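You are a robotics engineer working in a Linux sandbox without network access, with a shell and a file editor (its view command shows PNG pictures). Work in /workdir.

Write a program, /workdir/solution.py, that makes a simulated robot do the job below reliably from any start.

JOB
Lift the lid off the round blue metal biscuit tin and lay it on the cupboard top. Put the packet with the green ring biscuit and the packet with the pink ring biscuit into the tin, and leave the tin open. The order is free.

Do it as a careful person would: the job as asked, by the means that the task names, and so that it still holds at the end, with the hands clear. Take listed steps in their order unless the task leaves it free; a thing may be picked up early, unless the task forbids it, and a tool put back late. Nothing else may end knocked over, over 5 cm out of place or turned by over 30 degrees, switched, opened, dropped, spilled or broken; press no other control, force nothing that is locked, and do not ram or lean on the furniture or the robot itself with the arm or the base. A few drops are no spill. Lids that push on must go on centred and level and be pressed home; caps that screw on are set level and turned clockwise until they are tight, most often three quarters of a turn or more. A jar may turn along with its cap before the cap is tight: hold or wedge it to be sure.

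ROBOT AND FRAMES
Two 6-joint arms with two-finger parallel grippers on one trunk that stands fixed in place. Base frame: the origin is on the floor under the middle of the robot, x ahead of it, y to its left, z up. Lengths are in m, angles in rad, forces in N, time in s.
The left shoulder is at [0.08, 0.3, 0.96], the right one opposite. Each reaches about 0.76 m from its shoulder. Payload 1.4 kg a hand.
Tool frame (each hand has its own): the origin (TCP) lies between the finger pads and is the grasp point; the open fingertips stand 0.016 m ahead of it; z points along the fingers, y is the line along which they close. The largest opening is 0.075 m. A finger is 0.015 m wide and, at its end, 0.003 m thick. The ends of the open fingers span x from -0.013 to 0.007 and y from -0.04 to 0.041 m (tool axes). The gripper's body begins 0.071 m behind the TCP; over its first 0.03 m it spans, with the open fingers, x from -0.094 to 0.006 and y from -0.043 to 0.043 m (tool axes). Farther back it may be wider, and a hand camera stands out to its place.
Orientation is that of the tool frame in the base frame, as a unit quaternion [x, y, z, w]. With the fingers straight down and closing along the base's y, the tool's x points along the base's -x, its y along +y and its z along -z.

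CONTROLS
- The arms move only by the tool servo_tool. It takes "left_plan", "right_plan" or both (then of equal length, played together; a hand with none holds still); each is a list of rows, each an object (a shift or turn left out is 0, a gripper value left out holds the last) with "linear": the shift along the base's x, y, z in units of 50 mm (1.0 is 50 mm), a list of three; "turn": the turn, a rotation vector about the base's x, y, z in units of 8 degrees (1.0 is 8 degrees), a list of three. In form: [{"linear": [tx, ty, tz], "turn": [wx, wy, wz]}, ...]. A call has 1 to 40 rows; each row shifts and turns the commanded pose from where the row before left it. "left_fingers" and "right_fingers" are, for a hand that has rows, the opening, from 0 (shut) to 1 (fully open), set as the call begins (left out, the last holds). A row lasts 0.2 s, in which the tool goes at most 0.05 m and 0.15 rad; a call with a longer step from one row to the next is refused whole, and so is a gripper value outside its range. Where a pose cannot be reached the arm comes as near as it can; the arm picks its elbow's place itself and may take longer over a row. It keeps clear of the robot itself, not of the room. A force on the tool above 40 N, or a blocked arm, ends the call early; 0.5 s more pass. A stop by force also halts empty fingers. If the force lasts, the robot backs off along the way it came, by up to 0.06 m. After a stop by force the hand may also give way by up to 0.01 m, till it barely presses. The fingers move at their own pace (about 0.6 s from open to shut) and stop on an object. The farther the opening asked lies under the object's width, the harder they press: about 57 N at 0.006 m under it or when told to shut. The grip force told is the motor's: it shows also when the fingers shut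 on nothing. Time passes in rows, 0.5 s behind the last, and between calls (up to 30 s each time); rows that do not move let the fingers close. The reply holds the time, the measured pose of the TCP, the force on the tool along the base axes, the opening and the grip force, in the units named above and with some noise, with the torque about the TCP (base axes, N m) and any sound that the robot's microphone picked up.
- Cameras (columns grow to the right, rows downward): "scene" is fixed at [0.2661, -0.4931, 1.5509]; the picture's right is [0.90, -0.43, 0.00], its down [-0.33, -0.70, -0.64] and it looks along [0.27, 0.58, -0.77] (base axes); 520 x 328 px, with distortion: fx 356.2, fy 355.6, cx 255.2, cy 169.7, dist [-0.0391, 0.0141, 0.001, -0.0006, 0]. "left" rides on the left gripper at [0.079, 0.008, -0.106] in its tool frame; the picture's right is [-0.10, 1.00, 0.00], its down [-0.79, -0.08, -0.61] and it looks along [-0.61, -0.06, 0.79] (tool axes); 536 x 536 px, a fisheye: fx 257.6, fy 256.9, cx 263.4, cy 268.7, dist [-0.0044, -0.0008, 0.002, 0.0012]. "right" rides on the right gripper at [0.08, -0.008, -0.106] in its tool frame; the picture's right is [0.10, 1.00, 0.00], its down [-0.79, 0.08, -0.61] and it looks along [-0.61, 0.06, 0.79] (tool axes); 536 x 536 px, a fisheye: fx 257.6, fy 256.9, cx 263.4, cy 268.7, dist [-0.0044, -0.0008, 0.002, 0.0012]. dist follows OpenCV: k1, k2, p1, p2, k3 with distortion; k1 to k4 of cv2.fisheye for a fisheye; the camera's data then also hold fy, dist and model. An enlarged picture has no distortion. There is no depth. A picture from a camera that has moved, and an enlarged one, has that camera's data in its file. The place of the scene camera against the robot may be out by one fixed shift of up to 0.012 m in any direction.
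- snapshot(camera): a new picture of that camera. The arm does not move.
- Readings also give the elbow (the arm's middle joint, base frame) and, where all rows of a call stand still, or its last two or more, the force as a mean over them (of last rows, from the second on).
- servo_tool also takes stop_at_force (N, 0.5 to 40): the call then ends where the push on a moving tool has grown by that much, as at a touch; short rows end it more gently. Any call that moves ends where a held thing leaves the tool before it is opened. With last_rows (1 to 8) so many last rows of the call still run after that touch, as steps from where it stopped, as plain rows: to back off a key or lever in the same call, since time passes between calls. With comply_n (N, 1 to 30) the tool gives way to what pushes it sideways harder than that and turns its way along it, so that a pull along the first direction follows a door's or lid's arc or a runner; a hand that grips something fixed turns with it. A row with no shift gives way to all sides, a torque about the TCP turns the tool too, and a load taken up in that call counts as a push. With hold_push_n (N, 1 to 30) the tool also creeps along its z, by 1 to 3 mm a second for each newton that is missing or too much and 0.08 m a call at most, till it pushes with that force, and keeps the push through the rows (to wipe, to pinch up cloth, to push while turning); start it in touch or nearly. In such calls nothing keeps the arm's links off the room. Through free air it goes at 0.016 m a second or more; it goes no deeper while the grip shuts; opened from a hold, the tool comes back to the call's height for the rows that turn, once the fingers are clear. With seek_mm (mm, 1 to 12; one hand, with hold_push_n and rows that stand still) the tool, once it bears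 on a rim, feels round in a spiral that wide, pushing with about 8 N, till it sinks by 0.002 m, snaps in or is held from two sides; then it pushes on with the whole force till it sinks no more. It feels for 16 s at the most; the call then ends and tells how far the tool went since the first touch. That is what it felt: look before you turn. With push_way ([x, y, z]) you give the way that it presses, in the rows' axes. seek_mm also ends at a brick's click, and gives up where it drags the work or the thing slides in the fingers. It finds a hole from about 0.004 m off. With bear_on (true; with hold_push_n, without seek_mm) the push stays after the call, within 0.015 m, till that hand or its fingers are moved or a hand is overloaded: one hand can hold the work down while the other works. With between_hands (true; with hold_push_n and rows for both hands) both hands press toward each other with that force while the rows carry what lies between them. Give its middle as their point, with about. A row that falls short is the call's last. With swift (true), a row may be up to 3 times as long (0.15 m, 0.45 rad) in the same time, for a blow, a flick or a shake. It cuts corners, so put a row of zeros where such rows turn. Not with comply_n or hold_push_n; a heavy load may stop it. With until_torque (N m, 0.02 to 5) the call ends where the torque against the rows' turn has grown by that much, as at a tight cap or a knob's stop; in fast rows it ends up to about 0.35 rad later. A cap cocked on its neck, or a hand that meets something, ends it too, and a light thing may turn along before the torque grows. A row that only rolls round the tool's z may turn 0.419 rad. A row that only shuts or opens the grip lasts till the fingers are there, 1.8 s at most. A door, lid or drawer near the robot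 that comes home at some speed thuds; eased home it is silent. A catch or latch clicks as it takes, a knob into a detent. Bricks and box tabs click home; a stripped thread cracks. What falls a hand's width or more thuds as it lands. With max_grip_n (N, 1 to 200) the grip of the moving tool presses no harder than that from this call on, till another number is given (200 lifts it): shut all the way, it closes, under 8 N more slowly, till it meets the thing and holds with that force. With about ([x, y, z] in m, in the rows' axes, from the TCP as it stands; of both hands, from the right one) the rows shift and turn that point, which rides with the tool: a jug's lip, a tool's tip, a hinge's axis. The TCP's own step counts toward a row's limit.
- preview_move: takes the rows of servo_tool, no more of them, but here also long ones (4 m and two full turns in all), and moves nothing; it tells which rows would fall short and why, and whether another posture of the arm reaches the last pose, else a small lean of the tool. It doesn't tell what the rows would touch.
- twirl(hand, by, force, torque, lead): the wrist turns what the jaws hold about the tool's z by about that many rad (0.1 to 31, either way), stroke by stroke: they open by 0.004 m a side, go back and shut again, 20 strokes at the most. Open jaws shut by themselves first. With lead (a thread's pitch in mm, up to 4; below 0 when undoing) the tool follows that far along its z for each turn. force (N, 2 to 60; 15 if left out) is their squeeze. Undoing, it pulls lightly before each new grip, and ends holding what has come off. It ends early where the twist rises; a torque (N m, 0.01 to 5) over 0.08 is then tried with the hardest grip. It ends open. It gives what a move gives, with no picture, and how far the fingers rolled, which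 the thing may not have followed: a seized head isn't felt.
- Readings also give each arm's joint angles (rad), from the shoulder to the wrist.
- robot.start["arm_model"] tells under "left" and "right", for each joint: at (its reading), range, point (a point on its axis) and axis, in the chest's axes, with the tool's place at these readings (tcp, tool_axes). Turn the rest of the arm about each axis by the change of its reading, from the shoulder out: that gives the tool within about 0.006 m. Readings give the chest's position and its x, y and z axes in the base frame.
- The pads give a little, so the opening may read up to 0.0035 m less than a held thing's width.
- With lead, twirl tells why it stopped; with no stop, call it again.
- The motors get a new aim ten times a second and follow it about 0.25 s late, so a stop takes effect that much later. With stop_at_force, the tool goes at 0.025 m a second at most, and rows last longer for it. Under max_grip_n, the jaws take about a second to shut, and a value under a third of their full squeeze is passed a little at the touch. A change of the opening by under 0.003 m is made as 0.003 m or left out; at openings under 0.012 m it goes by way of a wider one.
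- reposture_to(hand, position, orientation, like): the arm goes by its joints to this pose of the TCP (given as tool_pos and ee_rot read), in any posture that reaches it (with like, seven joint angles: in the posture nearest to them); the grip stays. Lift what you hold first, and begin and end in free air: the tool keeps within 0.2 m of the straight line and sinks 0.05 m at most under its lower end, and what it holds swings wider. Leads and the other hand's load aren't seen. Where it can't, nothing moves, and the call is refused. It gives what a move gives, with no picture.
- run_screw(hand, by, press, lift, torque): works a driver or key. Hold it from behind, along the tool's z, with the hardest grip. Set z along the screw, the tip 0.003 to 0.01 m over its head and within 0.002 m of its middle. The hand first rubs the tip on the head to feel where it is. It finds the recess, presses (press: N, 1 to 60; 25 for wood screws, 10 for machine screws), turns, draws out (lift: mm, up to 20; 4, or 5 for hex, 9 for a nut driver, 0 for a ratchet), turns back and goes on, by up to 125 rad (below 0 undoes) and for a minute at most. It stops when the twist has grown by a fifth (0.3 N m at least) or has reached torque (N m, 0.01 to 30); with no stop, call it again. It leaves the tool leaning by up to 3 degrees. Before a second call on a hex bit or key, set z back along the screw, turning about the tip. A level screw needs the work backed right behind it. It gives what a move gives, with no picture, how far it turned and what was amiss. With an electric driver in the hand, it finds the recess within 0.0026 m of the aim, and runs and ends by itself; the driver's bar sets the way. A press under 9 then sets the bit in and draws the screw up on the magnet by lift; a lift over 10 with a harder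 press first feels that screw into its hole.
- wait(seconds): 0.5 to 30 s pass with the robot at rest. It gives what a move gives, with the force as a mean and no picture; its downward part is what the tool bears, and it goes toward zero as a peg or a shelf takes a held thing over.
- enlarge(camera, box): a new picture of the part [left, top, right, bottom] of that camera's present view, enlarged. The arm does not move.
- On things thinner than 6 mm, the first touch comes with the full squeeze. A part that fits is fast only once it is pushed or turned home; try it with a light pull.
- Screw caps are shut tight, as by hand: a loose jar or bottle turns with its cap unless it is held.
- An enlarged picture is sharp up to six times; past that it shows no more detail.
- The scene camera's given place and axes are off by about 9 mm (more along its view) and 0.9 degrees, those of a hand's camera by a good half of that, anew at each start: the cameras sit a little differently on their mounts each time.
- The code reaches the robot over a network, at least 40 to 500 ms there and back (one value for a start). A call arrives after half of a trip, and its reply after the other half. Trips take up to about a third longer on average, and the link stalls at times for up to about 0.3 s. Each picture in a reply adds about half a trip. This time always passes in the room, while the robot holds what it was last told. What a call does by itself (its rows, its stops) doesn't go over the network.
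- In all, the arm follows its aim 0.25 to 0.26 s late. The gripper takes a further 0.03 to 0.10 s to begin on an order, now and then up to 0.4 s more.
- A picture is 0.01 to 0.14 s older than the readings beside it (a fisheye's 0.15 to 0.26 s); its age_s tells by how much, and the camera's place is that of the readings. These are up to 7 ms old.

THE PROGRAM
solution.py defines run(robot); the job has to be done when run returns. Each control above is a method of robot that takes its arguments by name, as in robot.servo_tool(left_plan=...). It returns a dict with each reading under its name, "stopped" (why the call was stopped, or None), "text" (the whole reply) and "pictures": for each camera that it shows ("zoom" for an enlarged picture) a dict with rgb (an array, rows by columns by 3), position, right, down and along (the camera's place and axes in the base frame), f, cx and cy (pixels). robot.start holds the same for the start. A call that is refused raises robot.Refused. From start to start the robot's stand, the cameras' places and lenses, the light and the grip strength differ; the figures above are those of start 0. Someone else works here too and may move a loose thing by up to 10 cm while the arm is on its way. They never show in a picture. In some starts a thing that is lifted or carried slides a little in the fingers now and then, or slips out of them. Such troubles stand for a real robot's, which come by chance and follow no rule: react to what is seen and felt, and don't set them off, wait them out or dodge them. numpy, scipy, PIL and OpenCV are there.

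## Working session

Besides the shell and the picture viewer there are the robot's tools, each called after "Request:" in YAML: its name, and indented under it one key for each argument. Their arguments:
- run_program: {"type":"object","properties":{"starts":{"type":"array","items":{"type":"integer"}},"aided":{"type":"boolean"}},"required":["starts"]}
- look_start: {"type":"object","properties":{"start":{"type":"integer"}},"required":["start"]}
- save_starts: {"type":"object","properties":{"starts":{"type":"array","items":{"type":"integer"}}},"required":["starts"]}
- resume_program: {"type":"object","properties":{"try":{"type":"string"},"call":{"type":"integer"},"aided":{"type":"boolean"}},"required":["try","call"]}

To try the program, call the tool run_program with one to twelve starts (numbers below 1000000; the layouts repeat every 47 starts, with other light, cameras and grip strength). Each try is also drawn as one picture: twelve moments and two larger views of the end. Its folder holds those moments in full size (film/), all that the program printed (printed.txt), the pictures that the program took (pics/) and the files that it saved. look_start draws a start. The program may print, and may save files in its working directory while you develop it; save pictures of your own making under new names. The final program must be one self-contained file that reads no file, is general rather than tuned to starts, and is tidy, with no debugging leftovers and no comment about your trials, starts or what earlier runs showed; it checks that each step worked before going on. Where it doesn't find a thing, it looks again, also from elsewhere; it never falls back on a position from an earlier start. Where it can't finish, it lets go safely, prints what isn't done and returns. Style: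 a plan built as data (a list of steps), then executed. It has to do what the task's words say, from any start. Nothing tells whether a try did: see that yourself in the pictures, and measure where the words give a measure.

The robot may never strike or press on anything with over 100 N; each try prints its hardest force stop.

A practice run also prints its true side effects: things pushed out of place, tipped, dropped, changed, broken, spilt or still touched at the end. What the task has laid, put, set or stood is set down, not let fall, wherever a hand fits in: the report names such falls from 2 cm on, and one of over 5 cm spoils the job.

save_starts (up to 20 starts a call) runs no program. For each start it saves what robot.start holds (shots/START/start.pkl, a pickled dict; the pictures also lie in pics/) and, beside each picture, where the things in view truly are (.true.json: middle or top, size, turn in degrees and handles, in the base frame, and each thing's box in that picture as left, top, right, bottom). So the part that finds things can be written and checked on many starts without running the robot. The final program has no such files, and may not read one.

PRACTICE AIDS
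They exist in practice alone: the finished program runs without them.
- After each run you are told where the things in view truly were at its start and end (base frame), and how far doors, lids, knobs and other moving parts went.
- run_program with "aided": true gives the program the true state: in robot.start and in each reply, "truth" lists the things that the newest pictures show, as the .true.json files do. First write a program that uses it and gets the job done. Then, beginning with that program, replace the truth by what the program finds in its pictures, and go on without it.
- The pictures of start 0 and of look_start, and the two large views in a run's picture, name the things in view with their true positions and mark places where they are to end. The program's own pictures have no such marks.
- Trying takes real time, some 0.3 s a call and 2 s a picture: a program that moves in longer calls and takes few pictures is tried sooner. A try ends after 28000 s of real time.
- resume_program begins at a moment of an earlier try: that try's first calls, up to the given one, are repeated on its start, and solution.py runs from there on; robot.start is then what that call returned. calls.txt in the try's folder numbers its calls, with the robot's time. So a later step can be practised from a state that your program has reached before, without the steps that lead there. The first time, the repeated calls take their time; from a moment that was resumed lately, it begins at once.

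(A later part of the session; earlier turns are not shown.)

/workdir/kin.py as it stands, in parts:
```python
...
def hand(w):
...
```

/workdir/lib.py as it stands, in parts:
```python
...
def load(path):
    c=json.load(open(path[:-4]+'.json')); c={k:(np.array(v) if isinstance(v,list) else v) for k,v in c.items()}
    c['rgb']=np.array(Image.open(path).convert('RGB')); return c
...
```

```bash
cd /workdir && mkdir -p old && cp -r src old/src0 && rm src/* && cat > src/a_head.py <<'E'
"""Open the biscuit tin, lay its lid on the cupboard top and put the two ring biscuit packets in.

The hand cameras find everything. Each is first calibrated on its own fingertips; the outline of the tin then
gives the height of the cupboard top and the true tilt of the hand. PLAN, at the end, lists the steps.
"""
from collections import namedtuple

import cv2
import numpy as np
from scipy.ndimage import map_coordinates
from scipy.optimize import least_squares
from scipy.spatial.transform import Rotation, Slerp

UP = np.array([0.0, 0.0, 1.0])

# Sizes of the things, in m.
TIN_RADIUS, TIN_HEIGHT = 0.097, 0.0845
LID_RADIUS, LID_HEIGHT, LID_SEAT = 0.0995, 0.015, 0.071
KNOB_HEIGHT = 0.029
RING_RADIUS, RING_HEIGHT = 0.019, 0.008
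PACKET_RADIUS, PACKET_HEIGHT = 0.040, 0.017

# The arm, in m and rad.
SHOULDER_OUT, UPPER_ARM, FOREARM, WRIST_LINK = 0.020, 0.264, 0.2522, 0.0739
KNUCKLE_TO_TOOL = np.array([0.044, 0.0, 0.1667])
LONGEST_STRETCH = 0.510
JOINT_FRICTION = np.array([0.002, 0.009, 0.0055, 0.006])
WRIST_LEVER = 0.2

# The gripper, in m and in the tool's axes.
OPENING = 0.075
FINGERTIP = np.array([0.004, 0.0012, 0.015])
FINGER_SECTIONS = ((0.016, -0.008, 0.005, 0.003), (0.0, -0.016, 0.008, 0.007), (-0.016, -0.032, 0.008, 0.012),
                   (-0.032, -0.058, 0.008, 0.018), (-0.040, -0.092, 0.009, 0.021), (-0.056, -0.096, 0.009, 0.022))
CAMERA_MIDDLE, CAMERA_RADIUS = np.array([0.087, 0.0, -0.117]), 0.018

# Peak speeds, in m/s.
TRAVEL, CARRY, APPROACH, CREEP = 0.18, 0.12, 0.06, 0.025


class Trouble(Exception):
    """An attempt at a step did not work."""


def unit(v):
    return v / np.linalg.norm(v, axis=-1, keepdims=True)


def turn(rotation_vector):
    return Rotation.from_rotvec(rotation_vector).as_matrix()


def turn_between(start, end):
    return Rotation.from_matrix(end @ start.T).as_rotvec()


def flat(v):
    return v * [1.0, 1.0, 0.0]


def gap(a, b):
    """Distance as seen from above."""
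    return np.linalg.norm(flat(a - b), axis=-1)


def circle(radius, angles, height=0.0):
    return np.c_[radius * np.cos(angles), radius * np.sin(angles), np.full(len(angles), height)]


def around(count):
    return np.linspace(-np.pi, np.pi, count, endpoint=False)


def grid(xs, ys, zs):
    return np.stack(np.meshgrid(xs, ys, zs, indexing="ij"), axis=-1).reshape(-1, 3)


E
cat > src/b_see.py <<'E'
# ---------------------------------------------------------------- pictures

class View:
    """A picture of a hand's fisheye camera, with its geometry and its colours."""

    def __init__(self, picture, position, axes):
        self.position, self.axes = position, axes
        self.focal = np.array([picture["f"], picture["fy"]])
        self.centre = np.array([picture["cx"], picture["cy"]])
        self.lens = np.r_[np.array(picture["dist"])[::-1], 1.0]
        self.rgb = cv2.GaussianBlur(np.asarray(picture["rgb"], np.float32), (0, 0), 0.8)
        grey = self.rgb.mean(axis=2)
        rows, columns = np.indices(grey.shape)
        self.inside = np.hypot(columns - self.centre[0], rows - self.centre[1]) < 1.1 * picture["f"]
        self.free = self.inside.copy()
        log = np.log(self.rgb + 4.0)
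        red, blue = log[..., 0] - log[..., 1], log[..., 2] - log[..., 1]
        wood = self.inside & (red - blue > 0.42) & (grey > 35)
        if not wood.any():
            wood = self.inside
        # Colours are reckoned from the wood's, which takes out the light and the camera's cast.
        self.red = red - np.median(red[wood])
        self.blue = blue - np.median(blue[wood])
        self.light = grey / np.median(grey[wood])
        self.paint = self.inside & (self.blue - self.red > 0.78) & (self.light > 0.12)

    def rays(self, pixels):
        xy = (np.reshape(pixels, (-1, 2)) - self.centre) / self.focal
        bent = np.linalg.norm(xy, axis=1) + 1e-9
        angle = bent
        for _ in range(4):
            angle = bent / np.polyval(self.lens, angle ** 2)
        return np.c_[xy * (np.sin(angle) / bent)[:, None], np.cos(angle)] @ self.axes.T

    def pixels(self, points):
        v = (np.reshape(points, (-1, 3)) - self.position) @ self.axes
        off = np.hypot(v[:, 0], v[:, 1]) + 1e-9
        angle = np.minimum(np.arctan2(off, v[:, 2]), 1.6)
        return v[:, :2] * (angle * np.polyval(self.lens, angle ** 2) / off)[:, None] * self.focal + self.centre

    def on_level(self, pixels, height):
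        rays = self.rays(pixels)
        return self.position + rays * ((height - self.position[2]) / np.minimum(rays[:, 2], -1e-3))[:, None]

    def cover(self, points):
        """Take what a convex body with these corners hides out of the free part of the picture."""
        mask = np.zeros(self.free.shape, np.uint8)
        cv2.fillConvexPoly(mask, cv2.convexHull(np.int32(np.round(self.pixels(points)))), 1)
        self.free &= cv2.dilate(mask, np.ones((7, 7))) == 0


def camera_pose(picture):
    axes = np.array([picture["right"], picture["down"], picture["along"]], float).T
    return np.array(picture["position"], float), Rotation.from_matrix(axes).as_matrix()


def sample(image, pixels):
    return map_coordinates(np.float32(image), [pixels[..., 1], pixels[..., 0]], order=1)


def blobs(mask, least):
    """Pixels (column, row) of each connected patch of the mask, largest first."""
    count, labels, stats, _ = cv2.connectedComponentsWithStats(np.uint8(mask))
    order = sorted(range(1, count), key=lambda i: -stats[i, cv2.CC_STAT_AREA])
    return [np.argwhere(labels == i)[:, ::-1] for i in order if stats[i, cv2.CC_STAT_AREA] >= least]


def find_fingertip(view, tip, root):
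    """The pixel of the fingertip that is expected at the given point, or None if it does not stand out."""
    tip, root = view.pixels([tip, root])
    left, top = np.round(tip).astype(int) - 40
    patch = view.rgb[top:top + 100, left:left + 80].max(axis=2)
    dark = patch < (np.percentile(patch, 4) + np.median(patch)) / 2
    for finger in blobs(dark, 100):
        length = finger @ unit(tip - root)
        depth = length.max() - length
        if finger[:, 1].max() == len(patch) - 1 and 30 < np.sum(depth < 10) < 130:
            return np.average(finger, axis=0, weights=np.clip(4.0 - depth, 0.0, 2.0)) + [left, top]
    return None


# A round blue body: its radii at the foot and at the top, its height, and whether one sees into it.
Drum = namedtuple("Drum", "foot top height hollow")
SHUT_TIN = Drum(TIN_RADIUS, LID_RADIUS, LID_SEAT + LID_HEIGHT, False)
OPEN_TIN = Drum(TIN_RADIUS, TIN_RADIUS, TIN_HEIGHT, True)
LID = Drum(LID_RADIUS + 0.001, LID_RADIUS, LID_HEIGHT, False)
# A drum found in a picture: support is the share of its seen outline that lies on edges.
Fit = namedtuple("Fit", "drum foot tilt support seen")


def painted(drum, feet, eye, rays):
    """For each place of the drum's foot and each ray, whether the ray meets blue paint."""
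    slope = rays[:, :2] / np.minimum(rays[:, 2:], -1e-3)
    start = eye - feet
    square, mixed = np.sum(slope ** 2, axis=1), start[:, :2] @ slope.T
    rest = np.sum(start[:, :2] ** 2, axis=1)[:, None] - drum.top ** 2
    bottom, top = -start[:, 2:], np.minimum(drum.height - start[:, 2:], 0.0)

    def within(z):
        return (square * z + 2 * mixed) * z + rest < 0

    met = within(np.clip(-mixed / square, bottom, top))
    return met & ~within(top) if drum.hollow else met


def outline(drum, eye):
    """Points on the drum's visible edges and the edges' directions, in the drum's own frame."""
    facing = np.arctan2(eye[1], eye[0])
    half = np.arccos(min(1.0, drum.foot / np.hypot(eye[0], eye[1])))
    angles = around(120)
    near = angles[np.abs(angles) < half - 0.05] + facing
    rim = (angles if drum.hollow else angles[(np.abs(angles) > half) == (eye[2] > drum.height)]) + facing
    points = [circle(drum.foot, near), circle(drum.top, rim, drum.height)]
    ways = [circle(1.0, near + np.pi / 2), circle(1.0, rim + np.pi / 2)]
    for height in np.arange(0.006, drum.height - 0.02, 0.005) if half > 0 else ():
        points.append(circle(drum.foot, facing + np.array([-half, half]), height))
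        ways.append([UP, UP])
    return np.vstack(points), np.vstack(ways)


def find_edges(view, at, across, reach):
    """The strongest edge within reach across each pixel, whether it is in free sight and whether it is distinct."""
    steps = np.arange(-reach, reach + 0.1, 0.25)
    lines = at[:, None] + steps[:, None] * across[:, None]
    change = sum((sample(layer, lines + across[:, None]) - sample(layer, lines - across[:, None])) ** 2
                 for layer in (view.blue - view.red, 0.7 * np.log(view.light + 0.1)))
    best = np.argmax(change * (1 - 0.6 * (steps / reach) ** 2), axis=1)
    edges = at + steps[best, None] * across
    # The edge itself lies where the colour is halfway between those of its two sides.
    short = edges[:, None] + np.arange(-3.0, 3.1, 0.5)[:, None] * across[:, None]
    colours = np.stack([sample(view.rgb[..., k], short) for k in range(3)], axis=-1)
    colours -= colours[:, :1]
    share = np.sum(colours * colours[:, -1:], axis=2) / (np.sum(colours[:, -1:] ** 2, axis=2) + 1.0)
    edges += np.clip(6.5 * (0.5 - share.mean(axis=1)), -1.5, 1.5)[:, None] * across
    return edges, sample(view.free, lines).min(axis=1) > 0.5, change.max(axis=1) > 0.08 ** 2


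def fit_drum(view, drum, foot, may_tilt):
    """Draw the drum's outline onto the picture's edges, starting from the given place."""
    def lie(state):
        return turn(np.r_[state[3:], 0.0] * may_tilt)

    def place(points, state):
        return view.pixels(points @ lie(state).T + state[:3])

    def misfit(state, points, edges, across):
        off = np.sum((place(points, state) - edges) * across, axis=1)
        return np.r_[off, state[3:] / 0.05, (state[2] - foot[2]) / 0.02]

    state = np.r_[foot, 0.0, 0.0]
    for reach in (16, 10, 5, 3):
        points, ways = outline(drum, (view.position - state[:3]) @ lie(state))
        at = place(points, state)
        across = unit(place(points + 1e-3 * ways, state) - at + 1e-12)[:, ::-1] * [1, -1]
        edges, seen, distinct = find_edges(view, at, across, reach)
        good = seen & distinct
        if good.sum() < 25:
            return Fit(drum, foot, np.zeros(3), 0.0, 0.0)
        result = least_squares(misfit, state, args=(points[good], edges[good], across[good]),
                               loss="soft_l1" if reach > 5 else "cauchy", x_scale=0.01)
        state = result.x
    support = np.sum(np.abs(result.fun[:-3]) < 1.5) / seen.sum()
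    return Fit(drum, state[:3], np.r_[state[3:], 0.0] * may_tilt, support, seen.mean())


def find_drum(view, patch, drums, heights):
    """That of the drums which best explains the blue patch, standing at about one of the heights."""
    pace = max(2, int(np.sqrt(len(patch) / 250)))
    spots = np.argwhere(view.free[::pace, ::pace])[:, ::-1] * pace
    spots = spots[np.all((spots > patch.min(axis=0) - 40) & (spots < patch.max(axis=0) + 40), axis=1)]
    worth = np.where(view.paint[spots[:, 1], spots[:, 0]], 1.0, -1.0)
    rays, span = view.rays(spots), np.arange(-0.14, 0.141, 0.01)
    tried = []
    for drum in drums:
        feet = np.vstack([flat(view.on_level(patch.mean(axis=0), z + drum.height / 2)) + grid(span, span, [z])
                          for z in heights])
        feet = feet[np.argmax(painted(drum, feet, view.position, rays) @ worth)]
        feet = feet + grid(*[np.arange(-0.015, 0.016, 0.005)] * 3)
        cover = painted(drum, feet, view.position, rays) @ worth
        fit = fit_drum(view, drum, feet[np.argmax(cover)], True)
        tried.append((fit.support + cover.max() / np.sum(worth > 0), fit))
    return max(tried, key=lambda t: t[0])[1]


def ring_pixels(view, colour):
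    """The pixels that have the colour of these biscuits."""
    red, blue = view.red, view.blue
    mask = {"pink": (red > -0.10) & (blue > 0.18) & (blue < 0.45) & (blue + red > 0.18),
            "green": (red > -0.55) & (red < -0.26) & (blue > 0.0) & (blue + red < -0.09),
            "yellow": (red > -0.05) & (blue < -0.20)}[colour]
    mask &= view.inside & (view.light > 0.25) & (cv2.dilate(np.uint8(view.paint), np.ones((7, 7))) == 0)
    return np.argwhere(cv2.medianBlur(np.uint8(mask), 3))[:, ::-1]


def pixels_near(view, pixels, point, radius):
    """Those of the pixels that show something within the radius of the point, and the area that they cover there."""
    sight = point - view.position
    close = pixels[np.linalg.norm(np.cross(view.rays(pixels), sight), axis=1) < radius]
    return close, len(close) * (sight @ sight) / view.focal.prod()


def find_ring(view, colour, table, allowed):
    """The spot on the table under the biscuit of that colour, among the allowed spots, or None."""
    pixels = ring_pixels(view, colour)
    pixels = pixels[view.free[pixels[:, 1], pixels[:, 0]]]
    seeds = view.on_level(pixels, table + RING_HEIGHT)
    seeds = seeds[allowed(seeds)]
    if len(seeds) < 10:
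        return None
    middle = max(seeds[::1 + len(seeds) // 150], key=lambda p: pixels_near(view, pixels, p, RING_RADIUS)[1])
    for _ in range(2):
        close, area = pixels_near(view, pixels, middle, 1.4 * RING_RADIUS)
        if len(close) < 10 or area < 1e-4:
            return None
        shape = cv2.moments(cv2.convexHull(np.int32(close)))
        if shape["m00"] < 10:
            return None
        middle = view.on_level([shape["m10"] / shape["m00"], shape["m01"] / shape["m00"]], table + RING_HEIGHT)[0]
    whole = sample(view.free, view.pixels(middle + circle(RING_RADIUS, around(16)))).min() > 0.5
    return middle - RING_HEIGHT * UP if whole else None


E
cat > src/d_arm.py <<'E'
# ---------------------------------------------------------------- arms

Pose = namedtuple("Pose", "position axes")


def shifted(pose, by):
    return Pose(pose.position + by, pose.axes)


def difference(start, end):
    """The shift and the turn from one pose to another."""
    return np.r_[end.position - start.position, turn_between(start.axes, end.axes)]


def hand_boxes(width):
    """One half of the hand (y >= 0) as boxes: lowest corner, highest corner and rounding."""
    boxes = [((-0.094, 0.0, -0.088), (0.006, 0.043, -0.056), 0.0),
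             ((-0.044, 0.0, -0.24), (-0.044, 0.0, -0.09), 0.029),
             ((-0.02, 0.0, -0.124), (0.08, 0.013, -0.112), 0.0),
             (CAMERA_MIDDLE, CAMERA_MIDDLE + [0.0, 0.015, 0.0], CAMERA_RADIUS)]
    for outer, inner in zip(FINGER_SECTIONS, FINGER_SECTIONS[1:]):
        boxes.append((((outer[1] + inner[1]) / 2, width / 2, inner[0]), (inner[2], width / 2 + inner[3], outer[0]), 0.0))
    return [np.array(part) for part in zip(*boxes)]


def clearance(pose, width, obstacles, table):
    """The least room between the hand and the obstacle points, or between its camera and the table."""
    points = (obstacles - pose.position) @ pose.axes
    points[:, 1] = np.abs(points[:, 1])
    low, high, rounding = hand_boxes(width)
    low[low[:, 1] == 0.0, 1] = -1.0
    beyond = np.maximum(low[:, None] - points, points - high[:, None])
    room = np.linalg.norm(np.maximum(beyond, 0.0), axis=2) + np.minimum(beyond.max(axis=2), 0.0) - rounding[:, None]
    return min(room.min(), (pose.position + pose.axes @ CAMERA_MIDDLE)[2] - CAMERA_RADIUS - table)


class Arm:
    """One arm with its camera. Its poses are true ones: the readings, corrected by the tilt seen in pictures."""

    def __init__(self, robot, name, readings):
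        self.robot, self.name, self.readings = robot, name, readings
        self.side = 1.0 if name == "left" else -1.0
        self.base = flat(np.array(robot.start["arm_model"][name]["point"][0])) + robot.start["chest position"]
        self.home = self.aim = self.read()
        self.tilt, self.sag, self.drag = np.zeros(3), np.zeros(6), np.zeros(4)
        self.given_mount = self.mount = None
        self.out = self.calibrated = False

    def read(self):
        return Pose(np.array(self.readings[self.name + "_tool_pos"]),
                    Rotation.from_quat(self.readings[self.name + "_ee_rot"]).as_matrix())

    @property
    def width(self):
        return self.readings[self.name + "_grip_width"]

    @property
    def pose(self):
        return self.tilted(self.read(), 1.0)

    def frame(self, point):
        """The ways out from the shoulder toward the point, to the left of that and up, as rows."""
        out = unit(flat(point - self.base))
        return np.array([out, [-out[1], out[0], 0.0], UP])

    def tilted(self, pose, sign):
        """From a pose as it reads to the true one (sign 1), or back (sign -1)."""
        axes = turn(sign * self.tilt @ self.frame(pose.position)) @ pose.axes
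        return Pose(pose.position + WRIST_LEVER * (axes - pose.axes)[:, 2], axes)

    def posture(self, pose):
        """For a pose as it reads: the arm's stretch, its first four joint angles and how each moves the tool."""
        knuckle = pose.position - pose.axes @ KNUCKLE_TO_TOOL
        out, side, _ = self.frame(knuckle)
        lean = np.arctan2(pose.axes[:, 2] @ out, -pose.axes[2, 2])
        wrist = knuckle + WRIST_LINK * (UP * np.cos(lean) - out * np.sin(lean))
        shoulder = self.base + SHOULDER_OUT * out
        stretch = np.linalg.norm(wrist - shoulder)
        bend = np.arccos(np.clip((stretch ** 2 - UPPER_ARM ** 2 - FOREARM ** 2) / (2 * UPPER_ARM * FOREARM), -1, 1))
        lift = (np.arctan2((wrist - shoulder) @ out, (wrist - shoulder)[2])
                - np.arctan2(FOREARM * np.sin(bend), UPPER_ARM + FOREARM * np.cos(bend)))
        elbow = shoulder + UPPER_ARM * (out * np.sin(lift) + UP * np.cos(lift))
        hinges = np.array([UP, side, side, side])
        motions = np.c_[np.cross(hinges, pose.position - [self.base, shoulder, elbow, wrist]), hinges]
        return stretch, np.array([np.arctan2(out[1], out[0]), lift, bend, -lean - lift - bend]), motions

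    def leaning(self, point, lean, heading=0.0, roll=0.0):
        """The pose at the point with the fingers leaning out from straight down; angles in degrees."""
        lean, heading, roll = np.radians([lean, heading, roll])
        local = turn(heading * UP) @ turn([0.0, -lean, 0.0]) @ turn(roll * UP) @ np.diag([-1.0, 1.0, -1.0])
        return Pose(point, self.frame(point).T @ local)

    def reaches(self, pose):
        return self.posture(self.tilted(pose, -1.0))[0] <= LONGEST_STRETCH

    def least_lean(self, point, lean, heading=0.0, roll=0.0):
        """The least lean, from the given one on, at which the arm reaches the point; 80 where there is none."""
        while lean < 80 and not self.reaches(self.leaning(point, lean, heading, roll)):
            lean += 1
        return lean

    def over(self, point, lean, heading=0.0, roll=0.0):
        return self.leaning(point, self.least_lean(point, lean, heading, roll), heading, roll)

    def play(self, rows, width=None, **options):
        if width is not None:
            options[self.name + "_fingers"] = width / OPENING
        reply = self.robot.servo_tool(**{self.name + "_plan": rows}, **options)
        self.readings.update(reply)
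        if reply["stopped"]:
            self.aim, self.sag = self.read(), np.zeros(6)
            raise Trouble(reply["stopped"])

    def move(self, *poses, speed=TRAVEL, width=None):
        """Go smoothly through the poses, leading the command by the joints' friction and sag."""
        stops = [self.read()] + [self.tilted(pose, -1.0) for pose in poses]
        legs = [difference(a, b) for a, b in zip(stops, stops[1:])]
        marks = np.cumsum([0.0] + [max(np.linalg.norm(d[:3]), 0.3 * np.linalg.norm(d[3:]), 1e-6) for d in legs])
        time = np.linspace(0.0, 1.0, int(np.clip(np.ceil(7.5 * marks[-1] / speed), 2, 39)) + 1)[1:]
        along = np.minimum(time ** 2 * (3 - 2 * time), 1.0) * marks[-1]
        positions = np.array([np.interp(along, marks, [s.position[k] for s in stops]) for k in range(3)]).T
        turns = Slerp(marks, Rotation.from_matrix([s.axes for s in stops]))(along).as_matrix()
        rows, before = [], self.posture(stops[0])[1]
        for position, axes in zip(positions, turns):
            _, angles, motions = self.posture(Pose(position, axes))
            self.drag, before = np.clip(self.drag + (angles - before) / 0.002, -1.0, 1.0), angles
            lead = (JOINT_FRICTION * self.drag) @ motions + self.sag
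            aim = Pose(position + lead[:3], turn(lead[3:]) @ axes)
            step, self.aim = difference(self.aim, aim), aim
            rows.append({"linear": (step[:3] / 0.05).tolist(), "turn": (np.degrees(step[3:]) / 8.0).tolist()})
        self.play(rows + [{}], width)
        missing = difference(self.read(), stops[-1])
        most = np.repeat([0.02, 0.08], 3)
        self.sag = np.clip(self.sag + missing * (1.0 if speed <= APPROACH else 0.5), -most, most)
        return np.linalg.norm(missing[:3])

    def descend(self, *poses, within=0.002):
        """Come down through the poses and ease into the last one."""
        self.move(*poses[:-1], shifted(poses[-1], 0.008 * UP), speed=APPROACH)
        for _ in range(2):
            if self.move(poses[-1], speed=CREEP) < within:
                break

    def grip(self, width, force=200):
        self.play([{}], width, max_grip_n=force)

    def finger_corners(self, side):
        return np.vstack([grid([back, front], side * (self.width / 2 + np.array([0.0, thick])), [z])
                          for z, back, front, thick in FINGER_SECTIONS])

    def aim_view(self, view):
        position, axes = self.pose
        view.position, view.axes = position + axes @ self.mount.position, axes @ self.mount.axes

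    def view(self):
        """A new picture, taken with the arm at rest, in which the hand's own parts are masked."""
        for _ in range(3):
            picture = self.robot.snapshot(camera=self.name)["pictures"][self.name]
            (position, axes), tool = camera_pose(picture), self.read()
            mount = Pose((position - tool.position) @ tool.axes, tool.axes.T @ axes)
            if np.linalg.norm(mount.position - self.given_mount.position) < 0.0015:
                break
            self.readings.update(self.robot.wait(seconds=0.5))
        view = View(picture, position, axes)
        self.aim_view(view)
        body = grid([-0.094, 0.006], [-0.05, 0.05], [-0.056, -0.2])
        for corners in (self.finger_corners(1), self.finger_corners(-1), body):
            view.cover(corners @ self.pose.axes.T + self.pose.position)
        return view

    def calibrate(self):
        """Find the camera's true seat from where it shows the open fingertips."""
        view, (position, axes) = self.view(), self.pose
        tips = [position + axes @ ((FINGERTIP + [0.0, self.width / 2, 0.0]) * [1, side, 1]) for side in (1, -1)]
        found = [find_fingertip(view, tip, tip + axes @ [0.0, 0.005 * side, -0.03]) for tip, side in zip(tips, (1, -1))]
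        if any(pixel is None for pixel in found):
            return False

        def misfit(change):
            self.mount = Pose(self.given_mount.position + change[:3], self.given_mount.axes @ turn(change[3] * UP))
            self.aim_view(view)
            return (view.pixels(tips) - found).ravel()

        change = least_squares(misfit, np.zeros(4), x_scale=0.01).x
        likely = np.linalg.norm(change[:3]) < 0.025 and abs(change[3]) < 0.04
        misfit(change * likely)
        return likely

    def ready_pose(self, lean):
        return self.leaning(self.home.position + [0.02, 0.0, 0.14], lean)

    def wake(self):
        """Raise the hand from its rest, and calibrate its camera the first time."""
        if not self.out:
            self.out = True
            self.move(shifted(self.ready_pose(10), -0.04 * UP), self.ready_pose(40), width=OPENING)
        for lean in (60, 75, 45):
            if not self.calibrated:
                self.move(self.ready_pose(lean), width=OPENING)
                self.calibrated = self.calibrate()
        if not self.calibrated:
            raise Trouble("the %s camera does not show the fingertips" % self.name)

    def rise(self, height):
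        """Go straight up to at least this height, leaning further if the reach needs it."""
        position, axes = self.pose
        if position[2] < height - 0.01:
            target = Pose(flat(position) + height * UP, axes)
            lean = np.degrees(np.arccos(-axes[2, 2]))
            self.move(target if self.reaches(target) else self.over(target.position, lean), speed=CARRY)

    def park(self):
        if self.out:
            self.move(self.ready_pose(10))
            self.out = False


E
python3 - <<'E'
import re
s=open('/workdir/src/d_arm.py').read()
s=s.replace("""        self.given_mount = self.mount = None
""","""        self.given_mount = self.mount = self.seat(robot.start["pictures"][name])
""")
s=s.replace("""            (position, axes), tool = camera_pose(picture), self.read()
            mount = Pose((position - tool.position) @ tool.axes, tool.axes.T @ axes)
            if np.linalg.norm(mount.position - self.given_mount.position) < 0.0015:
""","""            if np.linalg.norm(self.seat(picture).position - self.given_mount.position) < 0.0015:
""")
s=s.replace("view = View(picture, position, axes)","view = View(picture)")
s=s.replace("""    def aim_view(self, view):""",'''    def seat(self, picture):
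        """The camera's pose in the tool's frame, by the picture's data and the last readings."""
        (position, axes), tool = camera_pose(picture), self.read()
        return Pose((position - tool.position) @ tool.axes, tool.axes.T @ axes)

    def aim_view(self, view):''')
open('/workdir/src/d_arm.py','w').write(s)
s=open('/workdir/src/b_see.py').read()
s=s.replace("""    def __init__(self, picture, position, axes):
        self.position, self.axes = position, axes
""","""    def __init__(self, picture):
        self.position, self.axes = camera_pose(picture)
""")
open('/workdir/src/b_see.py','w').write(s)
E
cat > t_plan.py <<'E'
import glob,pickle,time
exec(''.join(open(f).read() for f in sorted(glob.glob('src/[abd]_*.py'))))
np.set_printoptions(precision=0,suppress=True,linewidth=200)
class Rb: start=pickle.load(open('shots/0/start.pkl','rb'))
arm=Arm(Rb,'left',dict(Rb.start))
for r in (0.62,0.66,0.68,0.70):
    tin=np.array([0.06+r,0.3,0.8]); wall=np.vstack([tin+circle(TIN_RADIUS,around(120),h) for h in (.025,.045,.065,.085)])
    for lat in (0,0.012,0.02):
      for h in (0.02,0.03,0.045,0.06,0.08):
        o=[]
        for d in np.arange(-0.04,0.011,0.005):
            p=tin+[d,lat,h]; l=arm.least_lean(p,40); o.append('%3.0f(%d)'%(1000*clearance(arm.leaning(p,l),0.056 if h<0.04 else .056,wall,0.8),l))
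        print(r,lat,h,' '.join(o))
E
python3 t_plan.py
```

```text
0.62 0 0.02  -6(40)  -4(40)  -1(40)   2(40)   6(40)   9(40)   6(40)   3(40)  -0(40)  -3(40)  -6(40)
0.62 0 0.03  -4(40)  -0(40)   2(40)   6(40)   9(40)  13(40)  14(40)  11(40)   8(40)   4(40)   1(40)
0.62 0 0.045   3(40)   5(40)   9(40)  13(40)  17(40)  21(40)  24(40)  22(40)  19(40)  16(40)  13(40)
0.62 0 0.06   7(40)  11(40)  14(40)  17(40)  21(40)  24(40)  27(40)  30(40)  28(40)  23(40)  18(40)
0.62 0 0.08  19(40)  22(40)  26(40)  29(40)  32(40)  34(40)  37(40)  40(40)  35(40)  31(40)  27(40)
0.62 0.012 0.02  -9(40)  -6(40)  -4(40)  -1(40)   1(40)   4(40)   6(40)   3(40)  -0(40)  -3(40)  -6(40)
0.62 0.012 0.03  -6(40)  -4(40)  -1(40)   1(40)   4(40)   7(40)  11(40)  11(40)   7(40)   4(40)   1(40)
0.62 0.012 0.045  -1(40)  -0(40)   3(40)   6(40)   9(40)  13(40)  16(40)  19(40)  19(40)  16(40)  12(40)
0.62 0.012 0.06   1(40)   4(40)   7(40)  11(40)  14(40)  16(40)  19(40)  22(40)  25(40)  23(40)  18(40)
0.62 0.012 0.08  15(40)  17(40)  19(40)  21(40)  24(40)  26(40)  29(40)  31(40)  33(40)  31(40)  27(40)
0.62 0.02 0.02 -11(40)  -9(40)  -6(40)  -4(40)  -1(40)   0(40)   3(40)   3(40)  -0(40)  -3(40)  -6(40)
0.62 0.02 0.03  -9(40)  -7(40)  -4(40)  -1(40)   0(40)   4(40)   6(40)  10(40)   7(40)   4(40)   1(40)
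0.62 0.02 0.045  -4(40)  -3(40)  -0(40)   2(40)   4(40)   7(40)  10(40)  13(40)  16(40)  16(40)  12(40)
0.62 0.02 0.06  -1(40)   0(40)   3(40)   5(40)   8(40)  11(40)  14(40)  16(40)  19(40)  21(40)  17(40)
0.62 0.02 0.08   9(40)  13(40)  15(40)  17(40)  19(40)  21(40)  23(40)  25(40)  27(40)  28(40)  27(40)
0.66 0 0.02  -6(40)  -4(40)  -1(40)   2(40)   6(40)   9(40)   5(42)   2(43)  -2(44)  -6(45)  -2(47)
0.66 0 0.03  -4(40)  -0(40)   2(40)   6(40)   9(40)  11(41)  13(42)   9(43)   5(44)   0(46)  -4(47)
0.66 0 0.045   3(40)   5(40)   9(40)  13(40)  17(40)  20(41)  21(43)  19(44)  15(45)  11(46)   6(48)
0.66 0 0.06   7(40)  11(40)  14(40)  17(40)  20(41)  22(42)  25(43)  27(45)  25(46)  20(47)  16(48)
0.66 0 0.08  19(40)  22(40)  26(40)  28(41)  30(42)  33(43)  35(44)  36(46)  31(47)  26(48)  21(49)
0.66 0.012 0.02  -9(40)  -6(40)  -4(40)  -1(40)   1(40)   4(40)   5(42)   2(43)  -2(44)  -6(45)  -3(47)
0.66 0.012 0.03  -6(40)  -4(40)  -1(40)   1(40)   4(40)   6(41)   8(42)   9(43)   5(44)   0(46)  -4(47)
0.66 0.012 0.045  -1(40)  -0(40)   3(40)   6(40)   9(40)  12(41)  15(43)  18(44)  15(45)  11(46)   6(48)
0.66 0.012 0.06   1(40)   4(40)   7(40)  11(40)  13(41)  15(42)  17(43)  19(45)  21(46)  20(47)  16(48)
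0.66 0.012 0.08  15(40)  17(40)  19(40)  21(41)  23(42)  25(43)  27(44)  28(46)  30(47)  26(48)  21(49)
0.66 0.02 0.02 -11(40)  -9(40)  -6(40)  -4(40)  -1(40)  -0(40)   3(42)   2(43)  -2(44)  -6(45)  -4(47)
0.66 0.02 0.03  -9(40)  -7(40)  -4(40)  -1(40)   0(40)   3(41)   4(42)   6(43)   4(45)   0(46)  -4(47)
0.66 0.02 0.045  -4(40)  -2(40)  -0(40)   2(40)   4(40)   7(41)  10(43)  13(44)  15(45)  11(46)   6(48)
0.66 0.02 0.06  -1(40)   0(40)   3(40)   5(40)   8(41)  10(42)  12(43)  13(45)  15(46)  17(47)  16(48)
0.66 0.02 0.08   9(40)  13(40)  15(40)  17(41)  18(42)  20(43)  21(45)  23(46)  24(47)  26(48)  20(49)
0.68 0 0.02  -6(40)  -4(40)  -0(42)   2(43)   5(44)   8(45)   4(47)   0(48)  -4(49)  -4(51)  -0(52)
0.68 0 0.03  -4(40)  -2(41)   1(42)   2(43)   4(44)   4(46)   8(47)   7(48)   2(50)  -2(51)  -6(53)
0.68 0 0.045   3(40)   5(41)   8(43)  10(44)  12(45)  14(46)  15(48)  16(49)  12(50)   7(52)   2(53)
0.68 0 0.06   6(41)   9(42)  12(43)  13(45)  16(46)  19(47)  22(48)  24(50)  21(51)  16(52)  11(54)
0.68 0 0.08  18(42)  21(43)  23(44)  25(46)  27(47)  30(48)  32(49)  33(51)  31(52)  26(53)  21(55)
0.68 0.012 0.02  -9(40)  -6(40)  -4(42)  -1(43)   1(44)   4(45)   4(47)  -0(48)  -4(49)  -5(51)  -1(52)
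0.68 0.012 0.03  -6(40)  -6(41)  -3(42)  -1(43)  -1(44)   0(46)   2(47)   5(48)   2(50)  -2(51)  -6(53)
0.68 0.012 0.045  -1(40)   0(41)   3(43)   5(44)   7(45)   9(46)  10(48)  12(49)  12(50)   7(52)   2(53)
0.68 0.012 0.06   1(41)   4(42)   5(43)   7(45)   9(46)  11(47)  14(48)  16(50)  18(51)  16(52)  11(54)
0.68 0.012 0.08  14(42)  15(43)  17(44)  19(46)  21(47)  23(48)  25(49)  26(51)  28(52)  26(53)  21(55)
0.68 0.02 0.02 -11(40)  -9(40)  -6(42)  -4(43)  -1(44)  -0(45)   3(47)  -0(48)  -4(50)  -6(51)  -2(52)
0.68 0.02 0.03  -9(40)  -8(41)  -5(42)  -4(43)  -4(45)  -2(46)  -0(47)   0(48)   2(50)  -2(51)  -6(53)
0.68 0.02 0.045  -4(40)  -2(41)  -1(43)   2(44)   4(45)   5(46)   6(48)   8(49)  10(50)   7(52)   2(53)
0.68 0.02 0.06  -1(41)  -0(42)   1(43)   3(45)   5(46)   7(47)   9(48)  10(50)  12(51)  15(52)  11(54)
0.68 0.02 0.08   9(42)  12(43)  13(45)  14(46)  16(47)  18(48)  20(49)  21(51)  22(52)  24(53)  21(55)
0.7 0 0.02  -6(44)  -4(45)  -1(47)   2(48)   4(49)   4(51)   3(52)  -1(54)  -5(55)  -7(57) -10(58)
0.7 0 0.03  -8(44)  -7(46)  -5(47)  -4(48)  -0(50)   2(51)   6(53)   5(54)   1(56)  -3(57)  -4(59)
0.7 0 0.045   0(45)   1(46)   2(48)   4(49)   6(50)   7(52)   8(53)  10(54)   9(56)   5(57)  -0(59)
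0.7 0 0.06   3(46)   5(47)   7(48)   9(50)  12(51)  16(52)  18(54)  20(55)  17(57)  12(58)   7(60)
0.7 0 0.08  16(47)  18(48)  20(49)  22(51)  24(52)  26(53)  27(55)  29(56)  28(57)  22(59)  17(60)
0.7 0.012 0.02  -9(44)  -6(45)  -5(47)  -1(48)  -0(49)   0(51)   2(52)  -1(54)  -5(55)  -7(57) -10(58)
0.7 0.012 0.03 -10(44) -10(46)  -8(47)  -6(48)  -4(50)  -1(51)   2(53)   5(54)   1(56)  -3(57)  -5(59)
0.7 0.012 0.045  -3(45)  -1(46)  -1(48)   0(49)   2(50)   3(52)   4(53)   4(55)   5(56)   4(58)  -0(59)
0.7 0.012 0.06  -1(46)  -0(47)   2(48)   4(50)   5(51)   8(52)  10(54)  14(55)  15(57)  12(58)   7(60)
0.7 0.012 0.08  11(47)  12(48)  14(49)  16(51)  18(52)  20(53)  21(55)  23(56)  24(57)  22(59)  17(60)
0.7 0.02 0.02 -11(44)  -9(45)  -7(47)  -4(48)  -4(50)  -2(51)  -0(52)  -1(54)  -5(55)  -7(57) -12(59)
0.7 0.02 0.03 -13(45) -12(46) -10(47)  -9(48)  -6(50)  -4(51)  -1(53)   0(54)   1(56)  -3(57)  -6(59)
0.7 0.02 0.045  -4(45)  -3(46)  -4(48)  -2(49)  -0(50)  -0(52)   1(53)   1(55)   2(56)   2(58)  -1(59)
0.7 0.02 0.06  -2(46)  -3(47)  -0(48)  -0(50)   1(51)   3(52)   5(54)   8(55)  11(57)  12(58)   7(60)
0.7 0.02 0.08   8(47)  10(48)  11(49)  12(51)  14(52)  15(53)  16(55)  18(56)  19(58)  20(59)  17(60)
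```

```bash
cd /workdir && cat > src/e_job.py <<'E'
# ---------------------------------------------------------------- what is where

class Job:
    """The two arms and what has been seen so far. Places are those of the things' feet."""

    def __init__(self, robot):
        readings = dict(robot.start)
        self.arms = [Arm(robot, name, readings) for name in ("left", "right")]
        self.arm = self.arms[0]
        self.tin = self.tin_home = self.lid = self.lid_spot = self.held = None
        self.shut = True
        self.rings = {}

    @property
    def table(self):
        return self.tin[2]

    def use(self, arm):
        """Work with this arm from now on; the other one makes way."""
        if arm is not self.arm:
            self.withdraw()
            self.arm = arm
        arm.wake()
        return arm

    def withdraw(self):
        if self.arm.out and self.tin is not None:
            self.arm.rise(self.table + 0.16)
        self.arm.park()

    def look(self, close=False):
        """Take a picture and note the tin, the lid and the packets in it; None if the tin is not made out.

        From close by the tin is cut off or partly hidden, so it is only sought near its last place.
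        """
        arm = self.arm
        view = arm.view()
        if self.held:
            view.cover(arm.pose.position + 0.045 * unit(grid([-1, 0, 1], [-1, 0, 1], [-1.0, 0.01, 1.0])))
        if close:
            tin, lid = fit_drum(view, SHUT_TIN if self.shut else OPEN_TIN, self.tin, False), None
            if tin.support < 0.6 or abs(tin.foot[2] - self.table) > 0.008:
                return None
        else:
            heights = np.arange(0.66, 0.92, 0.02) if self.tin is None else [self.table]
            fits = [find_drum(view, patch, (SHUT_TIN, OPEN_TIN, LID), heights)
                    for patch in blobs(view.paint & view.free, 600)[:3]]
            fits = [fit for fit in fits if fit.support > 0.7 and fit.seen > 0.55 and np.linalg.norm(fit.tilt) < 0.17]
            tin = next((fit for fit in fits if fit.drum != LID), None)
            lid = next((fit for fit in fits if fit.drum == LID), None)
            if tin is None:
                return None
        self.tin, self.shut = self.level(view, tin), tin.drum == SHUT_TIN
        if self.tin_home is None:
            self.tin_home = self.tin
        if lid:
            self.lid = flat(lid.foot) + self.table * UP
        for colour in ("pink", "green", "yellow"):
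            spot = None if colour == self.held else find_ring(view, colour, self.table, self.may_lie)
            if spot is not None:
                self.rings[colour] = spot
                view.rings[colour] = spot
        return view

    def level(self, view, fit):
        """The drum stands upright, so its tilt in the picture is the hand's. Returns its corrected foot."""
        seen_at = (fit.foot - view.position) @ view.axes
        self.arm.tilt = self.arm.tilt - self.arm.frame(self.arm.pose.position) @ fit.tilt
        self.arm.aim_view(view)
        return view.position + view.axes @ seen_at

    def may_lie(self, points):
        return gap(points, self.tin) < 0.4

    def in_tin(self, spot):
        return gap(spot, self.tin) < TIN_RADIUS

    def front_view(self, arm, point):
        """The pose from which a tin or lid at the point is seen whole."""
        return arm.over(point - 0.135 * arm.frame(point)[0] + 0.18 * UP, 42)

    def top_view(self, arm, point, way):
        """The pose, with the camera rolled to one side, from which it looks steeply down at the point."""
        return arm.over(point + [-0.095, 0.07 * way, 0.235] @ arm.frame(point), 38, roll=90.0 * way)

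    def wide_view(self, arm, across=0.2):
        return arm.over(np.array([0.53, across * arm.side, 1.06]), 30)

    def search(self, what, found, first=()):
        """Look from one place after another, with both hands if need be, till found(view) holds."""
        def lookouts():
            yield from first
            for arm in sorted(self.arms, key=lambda arm: arm is not self.arm):
                yield self.wide_view(self.use(arm))
                yield self.wide_view(arm, 0.05)
                for way in (1, -1) if self.tin is not None else ():
                    yield self.top_view(arm, self.tin, way)

        for pose in lookouts():
            self.arm.move(pose)
            view = self.look()
            if view and found(view):
                return view
        raise Trouble("%s is not to be seen" % what)

    def obstacles(self, but=None):
        points = [self.tin + circle(TIN_RADIUS, around(90), height) for height in (0.02, 0.04, 0.06, TIN_HEIGHT)]
        if self.lid is not None:
            points += [self.lid + circle(radius, around(40), LID_HEIGHT) for radius in (0.04, 0.07, LID_RADIUS)]
            points.append(self.lid + circle(0.01, around(6), KNOB_HEIGHT + 0.005))
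        for colour, spot in self.rings.items():
            if colour != but:
                points += [flat(spot) + circle(radius, around(12), self.table + PACKET_HEIGHT) for radius in (0.01, 0.022)]
        return np.vstack(points)


def roomiest_spot(job, view):
    """The place on the bare wood, within the arm's reach, that leaves the lid most room; None if there is none."""
    pace = 0.005
    xs, ys = np.arange(-0.3, 0.3, pace), np.arange(-0.7, 0.7, pace)
    points = job.tin + grid(xs, ys, [0.0])
    wood = cv2.medianBlur(np.uint8(view.free & (np.hypot(view.red, view.blue) < 0.15)), 5)
    bare = (sample(wood, view.pixels(points)) > 0.5).reshape(len(xs), len(ys))
    room = cv2.distanceTransform(np.uint8(np.pad(bare, 1)), cv2.DIST_L2, 5)[1:-1, 1:-1].ravel() * pace - LID_RADIUS
    # The cupboard's front is wooden too; abreast of the tin the wood is sure to be its top.
    worth = np.minimum(room, 0.08) - 0.1 * gap(points, job.tin) - 0.3 * np.abs(points[:, 0] - job.tin[0])
    for index in np.argsort(-worth):
        spot = points[index]
        if room[index] > 0.02 and abs(spot[0] - job.tin[0]) < 0.12 and job.arm.least_lean(spot + 0.05 * UP, 40) <= 50:
            return spot
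    return None


# ---------------------------------------------------------------- the lid

def survey(job):
    def found(view):
        job.lid_spot = roomiest_spot(job, view)
        return job.lid_spot is not None

    job.search("the tin, with room for its lid,", found)


def knob_pose(arm, lid):
    point = lid + (KNOB_HEIGHT + 0.0025) * UP - 0.005 * arm.frame(lid)[0]
    return arm.leaning(point, arm.least_lean(point + 0.025 * UP, 45))


def grip_knob(job, grasp):
    arm = job.arm
    arm.descend(grasp)
    arm.grip(0.0)
    if not 0.012 < arm.width < 0.027:
        raise Trouble("the fingers missed the knob")
    job.held = "lid"


def take_lid(job):
    """Grip the lid on the tin by its knob and lift it clear of the rim."""
    arm = job.use(min(job.arms, key=lambda arm: gap(arm.base, job.lid_spot)))
    for _ in range(4):
        job.search("the tin", bool, [job.front_view(arm, job.tin)])
        if not job.shut:
            return
        expected = job.tin
        grasp = knob_pose(arm, job.tin + LID_SEAT * UP)
        arm.move(arm.over(grasp.position + 0.04 * UP, 45), speed=CARRY, width=0.055)
        if job.look(close=True) and gap(job.tin, expected) < 0.015:
            break
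    else:
        raise Trouble("the tin does not stay where it was seen")
    grasp = knob_pose(arm, job.tin + LID_SEAT * UP)
    grip_knob(job, grasp)
    for _ in range(3):
        arm.move(arm.over(grasp.position + 0.045 * UP, lean_of(grasp)), speed=CREEP)
        if arm.pose.position[2] > grasp.position[2] + 0.035:
            return lean_of(grasp)
    raise Trouble("the lid does not come off")


def lay_lid(job, level_lean):
    """Carry the lid, which hangs level at the given lean, to its spot and let it down there."""
    arm = job.arm
    knob = flat(job.lid_spot) + (job.table + KNOB_HEIGHT + 0.0025) * UP
    lean = min(level_lean, 50)
    arm.move(arm.over(flat(knob) + arm.pose.position[2] * UP, level_lean), speed=CARRY)
    dip = LID_RADIUS * np.sin(np.radians(level_lean - lean))
    arm.move(arm.over(knob + (dip + 0.012) * UP, lean), speed=APPROACH)
    # In a light grip the lid can swivel till it lies flat.
    arm.grip(0.0, force=10)
    arm.descend(arm.over(knob, lean), within=0.006)
    let_go(job, 0.055)
    arm.rise(job.table + 0.1)


def let_go(job, width):
    job.held = None
    job.arm.grip(width)


def open_tin(job):
    lean = take_lid(job)
    if lean:
        lay_lid(job, lean)


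def tin_is_open(job):
    if job.shut and job.arm.pose.position[2] > job.table + 0.2:
        return False
    arm = job.arm
    arm.move(job.front_view(arm, flat(job.lid_spot) + job.table * UP))
    job.look()
    job.search("the tin", bool)
    return not job.shut and job.lid is not None


# ---------------------------------------------------------------- the packets

Grasp = namedtuple("Grasp", "pose lean heading room")


def plan_grasp(job, arm, colour):
    """The way of taking the packet that leaves the hand most room, by preference straight from the shoulder."""
    spot, obstacles, grasps = job.rings[colour], job.obstacles(but=colour), []
    for heading in range(-75, 76, 15):
        ahead = circle(0.005, np.radians([heading]))[0] @ arm.frame(spot)
        point = flat(spot) - ahead + (job.table + 0.0175) * UP
        lean = arm.least_lean(point + 0.02 * UP, 38, heading)
        pose = arm.leaning(point, lean, heading)
        grasps.append(Grasp(pose, lean, heading, clearance(pose, OPENING, obstacles, job.table)))
    return max(grasps, key=lambda grasp: min(grasp.room, 0.01) - 4e-5 * abs(grasp.heading))


def packing_point(job, arm, side, height):
    """Where the hand is over the tin's floor when the rim nests between its fingers and its camera."""
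    return job.tin + [-0.011, 0.018 * side, height] @ arm.frame(job.tin)


def packing_lean(job, arm):
    return arm.least_lean(packing_point(job, arm, 0, 0.025), 40)


def best_arm(job, colour):
    def worth(arm):
        return (min(plan_grasp(job, arm, colour).room, 0.006) - 0.0005 * np.clip(packing_lean(job, arm) - 48, 0, 12)
                + 0.0008 * (arm is job.arm))

    return max(job.arms, key=worth)


def holds_packet(job, view, colour):
    position, axes = job.arm.pose
    return pixels_near(view, ring_pixels(view, colour), position + 0.008 * axes[:, 2], 0.03)[1] > 1.2e-4


def take_packet(job, colour):
    """Close the fingers gently on the packet and lift it."""
    def sees_it(view):
        return colour in view.rings

    what = "the %s packet" % colour
    if colour not in job.rings:
        job.search(what, sees_it)
    for _ in range(5):
        arm = job.use(best_arm(job, colour))
        between = (job.rings[colour] + job.tin) / 2
        job.search(what, sees_it, [arm.over(between + [-0.09, 0.0, 0.18] @ arm.frame(between), 36)])
        if job.in_tin(job.rings[colour]):
            return False
        if best_arm(job, colour) is not job.arm:
            continue
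        arm, expected = job.arm, job.rings[colour]
        grasp = plan_grasp(job, arm, colour)
        above = [arm.over(grasp.pose.position + rise * UP, grasp.lean, grasp.heading) for rise in (0.12, 0.055)]
        arm.move(*above, speed=CARRY, width=OPENING)
        view = job.look(close=True)
        if view and sees_it(view) and gap(job.rings[colour], expected) < 0.015:
            break
        arm.rise(job.table + 0.14)
    else:
        raise Trouble("%s does not stay where it was seen" % what)
    grasp = plan_grasp(job, arm, colour)
    arm.descend(grasp.pose)
    arm.grip(0.032, force=6)
    job.held = colour
    arm.move(arm.over(grasp.pose.position + 0.11 * UP, grasp.lean, grasp.heading), speed=CARRY)
    return True


def put_in_tin(job, colour):
    arm = job.arm
    others = [spot for other, spot in job.rings.items() if other != colour and job.in_tin(spot)]
    side = -np.sign((others[0] - job.tin) @ arm.frame(job.tin)[1]) if others else -arm.side
    for _ in range(4):
        arm.move(job.front_view(arm, job.tin), speed=CARRY)
        view = job.look()
        if view is None:
            continue
        if not holds_packet(job, view, colour):
            raise Trouble("the %s packet is not in the fingers" % colour)
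        if packing_lean(job, arm) > 53:
            raise Trouble("the tin is too far")
        expected = job.tin
        arm.move(arm.over(packing_point(job, arm, side, 0.13), 40), speed=CARRY)
        view = job.look(close=True)
        if view and holds_packet(job, view, colour) and gap(job.tin, expected) < 0.015:
            break
    else:
        raise Trouble("the tin does not stay where it was seen")
    way = [arm.over(packing_point(job, arm, side, height), 40) for height in (0.13, 0.1, 0.06, 0.028 if others else 0.022)]
    arm.descend(*way[1:], within=0.005)
    let_go(job, 0.058)
    del job.rings[colour]
    arm.move(*way[-2::-1], speed=APPROACH)


def pack(job, colour):
    if take_packet(job, colour):
        put_in_tin(job, colour)


def is_packed(job, colour):
    if colour not in job.rings:
        job.search("the %s packet" % colour, lambda view: colour in view.rings,
                   [job.top_view(job.arm, job.tin, job.arm.side)])
    return job.in_tin(job.rings[colour])


# ---------------------------------------------------------------- the plan

Step = namedtuple("Step", "goal act done about")
PLAN = [
    Step("tin found, and room for its lid", survey, lambda job: job.lid_spot is not None, ()),
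    Step("lid off the tin and on the cupboard top", open_tin, tin_is_open, ()),
    Step("pink packet in the tin", pack, is_packed, ("pink",)),
    Step("green packet in the tin", pack, is_packed, ("green",)),
]
ATTEMPTS = 3


def recover(job):
    job.held = None
    job.arm.grip(0.058)
    if job.tin is not None:
        job.arm.rise(job.table + 0.16)


def achieve(job, step):
    for _ in range(ATTEMPTS):
        try:
            if step.done(job, *step.about):
                return True
            step.act(job, *step.about)
        except Trouble as trouble:
            print("%s: %s" % (step.goal, trouble))
            recover(job)
    return False


def run(robot):
    job = Job(robot)
    for step in PLAN:
        if not achieve(job, step):
            print("Not done:", step.goal)
            break
    job.withdraw()
E
python3 - <<'E'
s=open('/workdir/src/d_arm.py').read()
s=s.replace('''def difference(start, end):''','''def lean_of(pose):
    return np.degrees(np.arccos(-pose.axes[2, 2]))


def difference(start, end):''')
s=s.replace("""            lean = np.degrees(np.arccos(-axes[2, 2]))
            self.move(target if self.reaches(target) else self.over(target.position, lean), speed=CARRY)""","""            self.move(target if self.reaches(target) else self.over(target.position, lean_of(target)), speed=CARRY)""")
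open('/workdir/src/d_arm.py','w').write(s)
s=open('/workdir/src/b_see.py').read()
s=s.replace("""(self.light > 0.12)
""","""(self.light > 0.12)
        self.rings = {}
""")
open('/workdir/src/b_see.py','w').write(s)
E
cat > devtail.py <<'E'


# ===== development logging
import pickle, traceback, inspect
np.set_printoptions(precision=4, suppress=True, linewidth=220)
_F = None
_LOG = []
_TRUTH = {}
def _w(*a):
    print(*a, file=_F, flush=True)
def _who():
    return '/'.join(f.function for f in inspect.stack(0)[2:6][::-1] if not f.function.startswith('_') and f.function not in ('run', 'achieve'))
class _Proxy:
    def __init__(s, robot):
        s._r = robot; s.start = robot.start; s.Refused = robot.Refused; s.n = 0
    def __getattr__(s, name):
        f = getattr(s._r, name)
        def call(**kw):
            r = f(**kw); s.n += 1; _Proxy.n_ = s.n
            if r.get('heard'): _w('   HEARD', r['heard'])
            if r.get('stopped'): _w('   STOPPED', r['stopped'])
            if name == 'snapshot':
                t = [(t['name'][:4], t['centre'], t.get('tilt')) for t in r.get('truth', []) if t['name'][:4] in ('bisc', 'lid', 'samp')]
                _w('  pic %03d_%s' % (s.n, kw['camera']), ' '.join('%s%s/%s' % x for x in t))
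                _Proxy.pic = (s.n, {k: v for k, v in r['pictures'][kw['camera']].items() if k != 'rgb'}, r.get('truth'))
            return r
        return call
def _wrap(owner, name, after):
    f = getattr(owner, name) if not isinstance(owner, dict) else owner[name]
    def _g(*a, **k):
        r = f(*a, **k); after(r, *a, **k); return r
    if isinstance(owner, dict): owner[name] = _g
    else: setattr(owner, name, _g)
def _mv(r, arm, *poses, **k):
    e = difference(poses[-1], arm.pose); B = arm.frame(arm.pose.position)
    _w('#%d t%.0f %s %s to %s lean %.0f err %s deg %s w %.4f F %s' % (_Proxy.n_, arm.readings['time_s'], arm.name[0], _who(), poses[-1].position, lean_of(poses[-1]), np.round(B @ e[:3] * 1000, 1), np.round(np.degrees(B @ e[3:]), 1), arm.width, arm.readings[arm.name + '_ft_force']))
def _vw(r, arm):
    _LOG.append(dict(n=_Proxy.pic[0], cam=_Proxy.pic[1], truth=_Proxy.pic[2], name=arm.name, position=r.position, axes=r.axes, tool=tuple(arm.pose), width=arm.width, who=_who()))
    pickle.dump(_LOG, open('log.pkl', 'wb'))
_wrap(Arm, 'move', _mv)
_wrap(Arm, 'view', _vw)
_wrap(Arm, 'grip', lambda r, arm, *a, **k: _w('#%d grip' % _Proxy.n_, a, k, 'w', arm.width, arm.readings[arm.name + '_grasp_force'], 'at', arm.pose.position))
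_wrap(Arm, 'calibrate', lambda r, arm: _w('  calib', r, (arm.mount.position - arm.given_mount.position) * 1000))
_wrap(Job, 'look', lambda r, j, *a, **k: _w('  LOOK', k, 'ok' if r else 'NONE', 'tin', j.tin, 'shut' if j.shut else 'open', 'tilt', np.degrees(j.arm.tilt).round(1), 'lid', j.lid, r.rings if r else ''))
_wrap(globals(), 'fit_drum', lambda r, *a, **k: r.support > 0.55 and _w('     fit', {SHUT_TIN: 'shut', OPEN_TIN: 'open', LID: 'lid'}[r.drum], r.foot, np.degrees(r.tilt).round(1), 'sup %.2f seen %.2f' % (r.support, r.seen)))
_run = run
def run(robot):
    global _F
    _F = open('log.txt', 'w')
    try:
        _run(_Proxy(robot))
    except Exception:
        print(traceback.format_exc()[-1200:])
E
cat > build.sh <<'E'
#!/bin/bash
cd /workdir; cat src/*.py > clean.py
if [ "$1" = clean ]; then cp clean.py solution.py; else cat clean.py devtail.py $1 > solution.py; fi
python3 -c "import solution" && wc -l solution.py
E
chmod +x build.sh; ./build.sh
```

```text
942 solution.py
```

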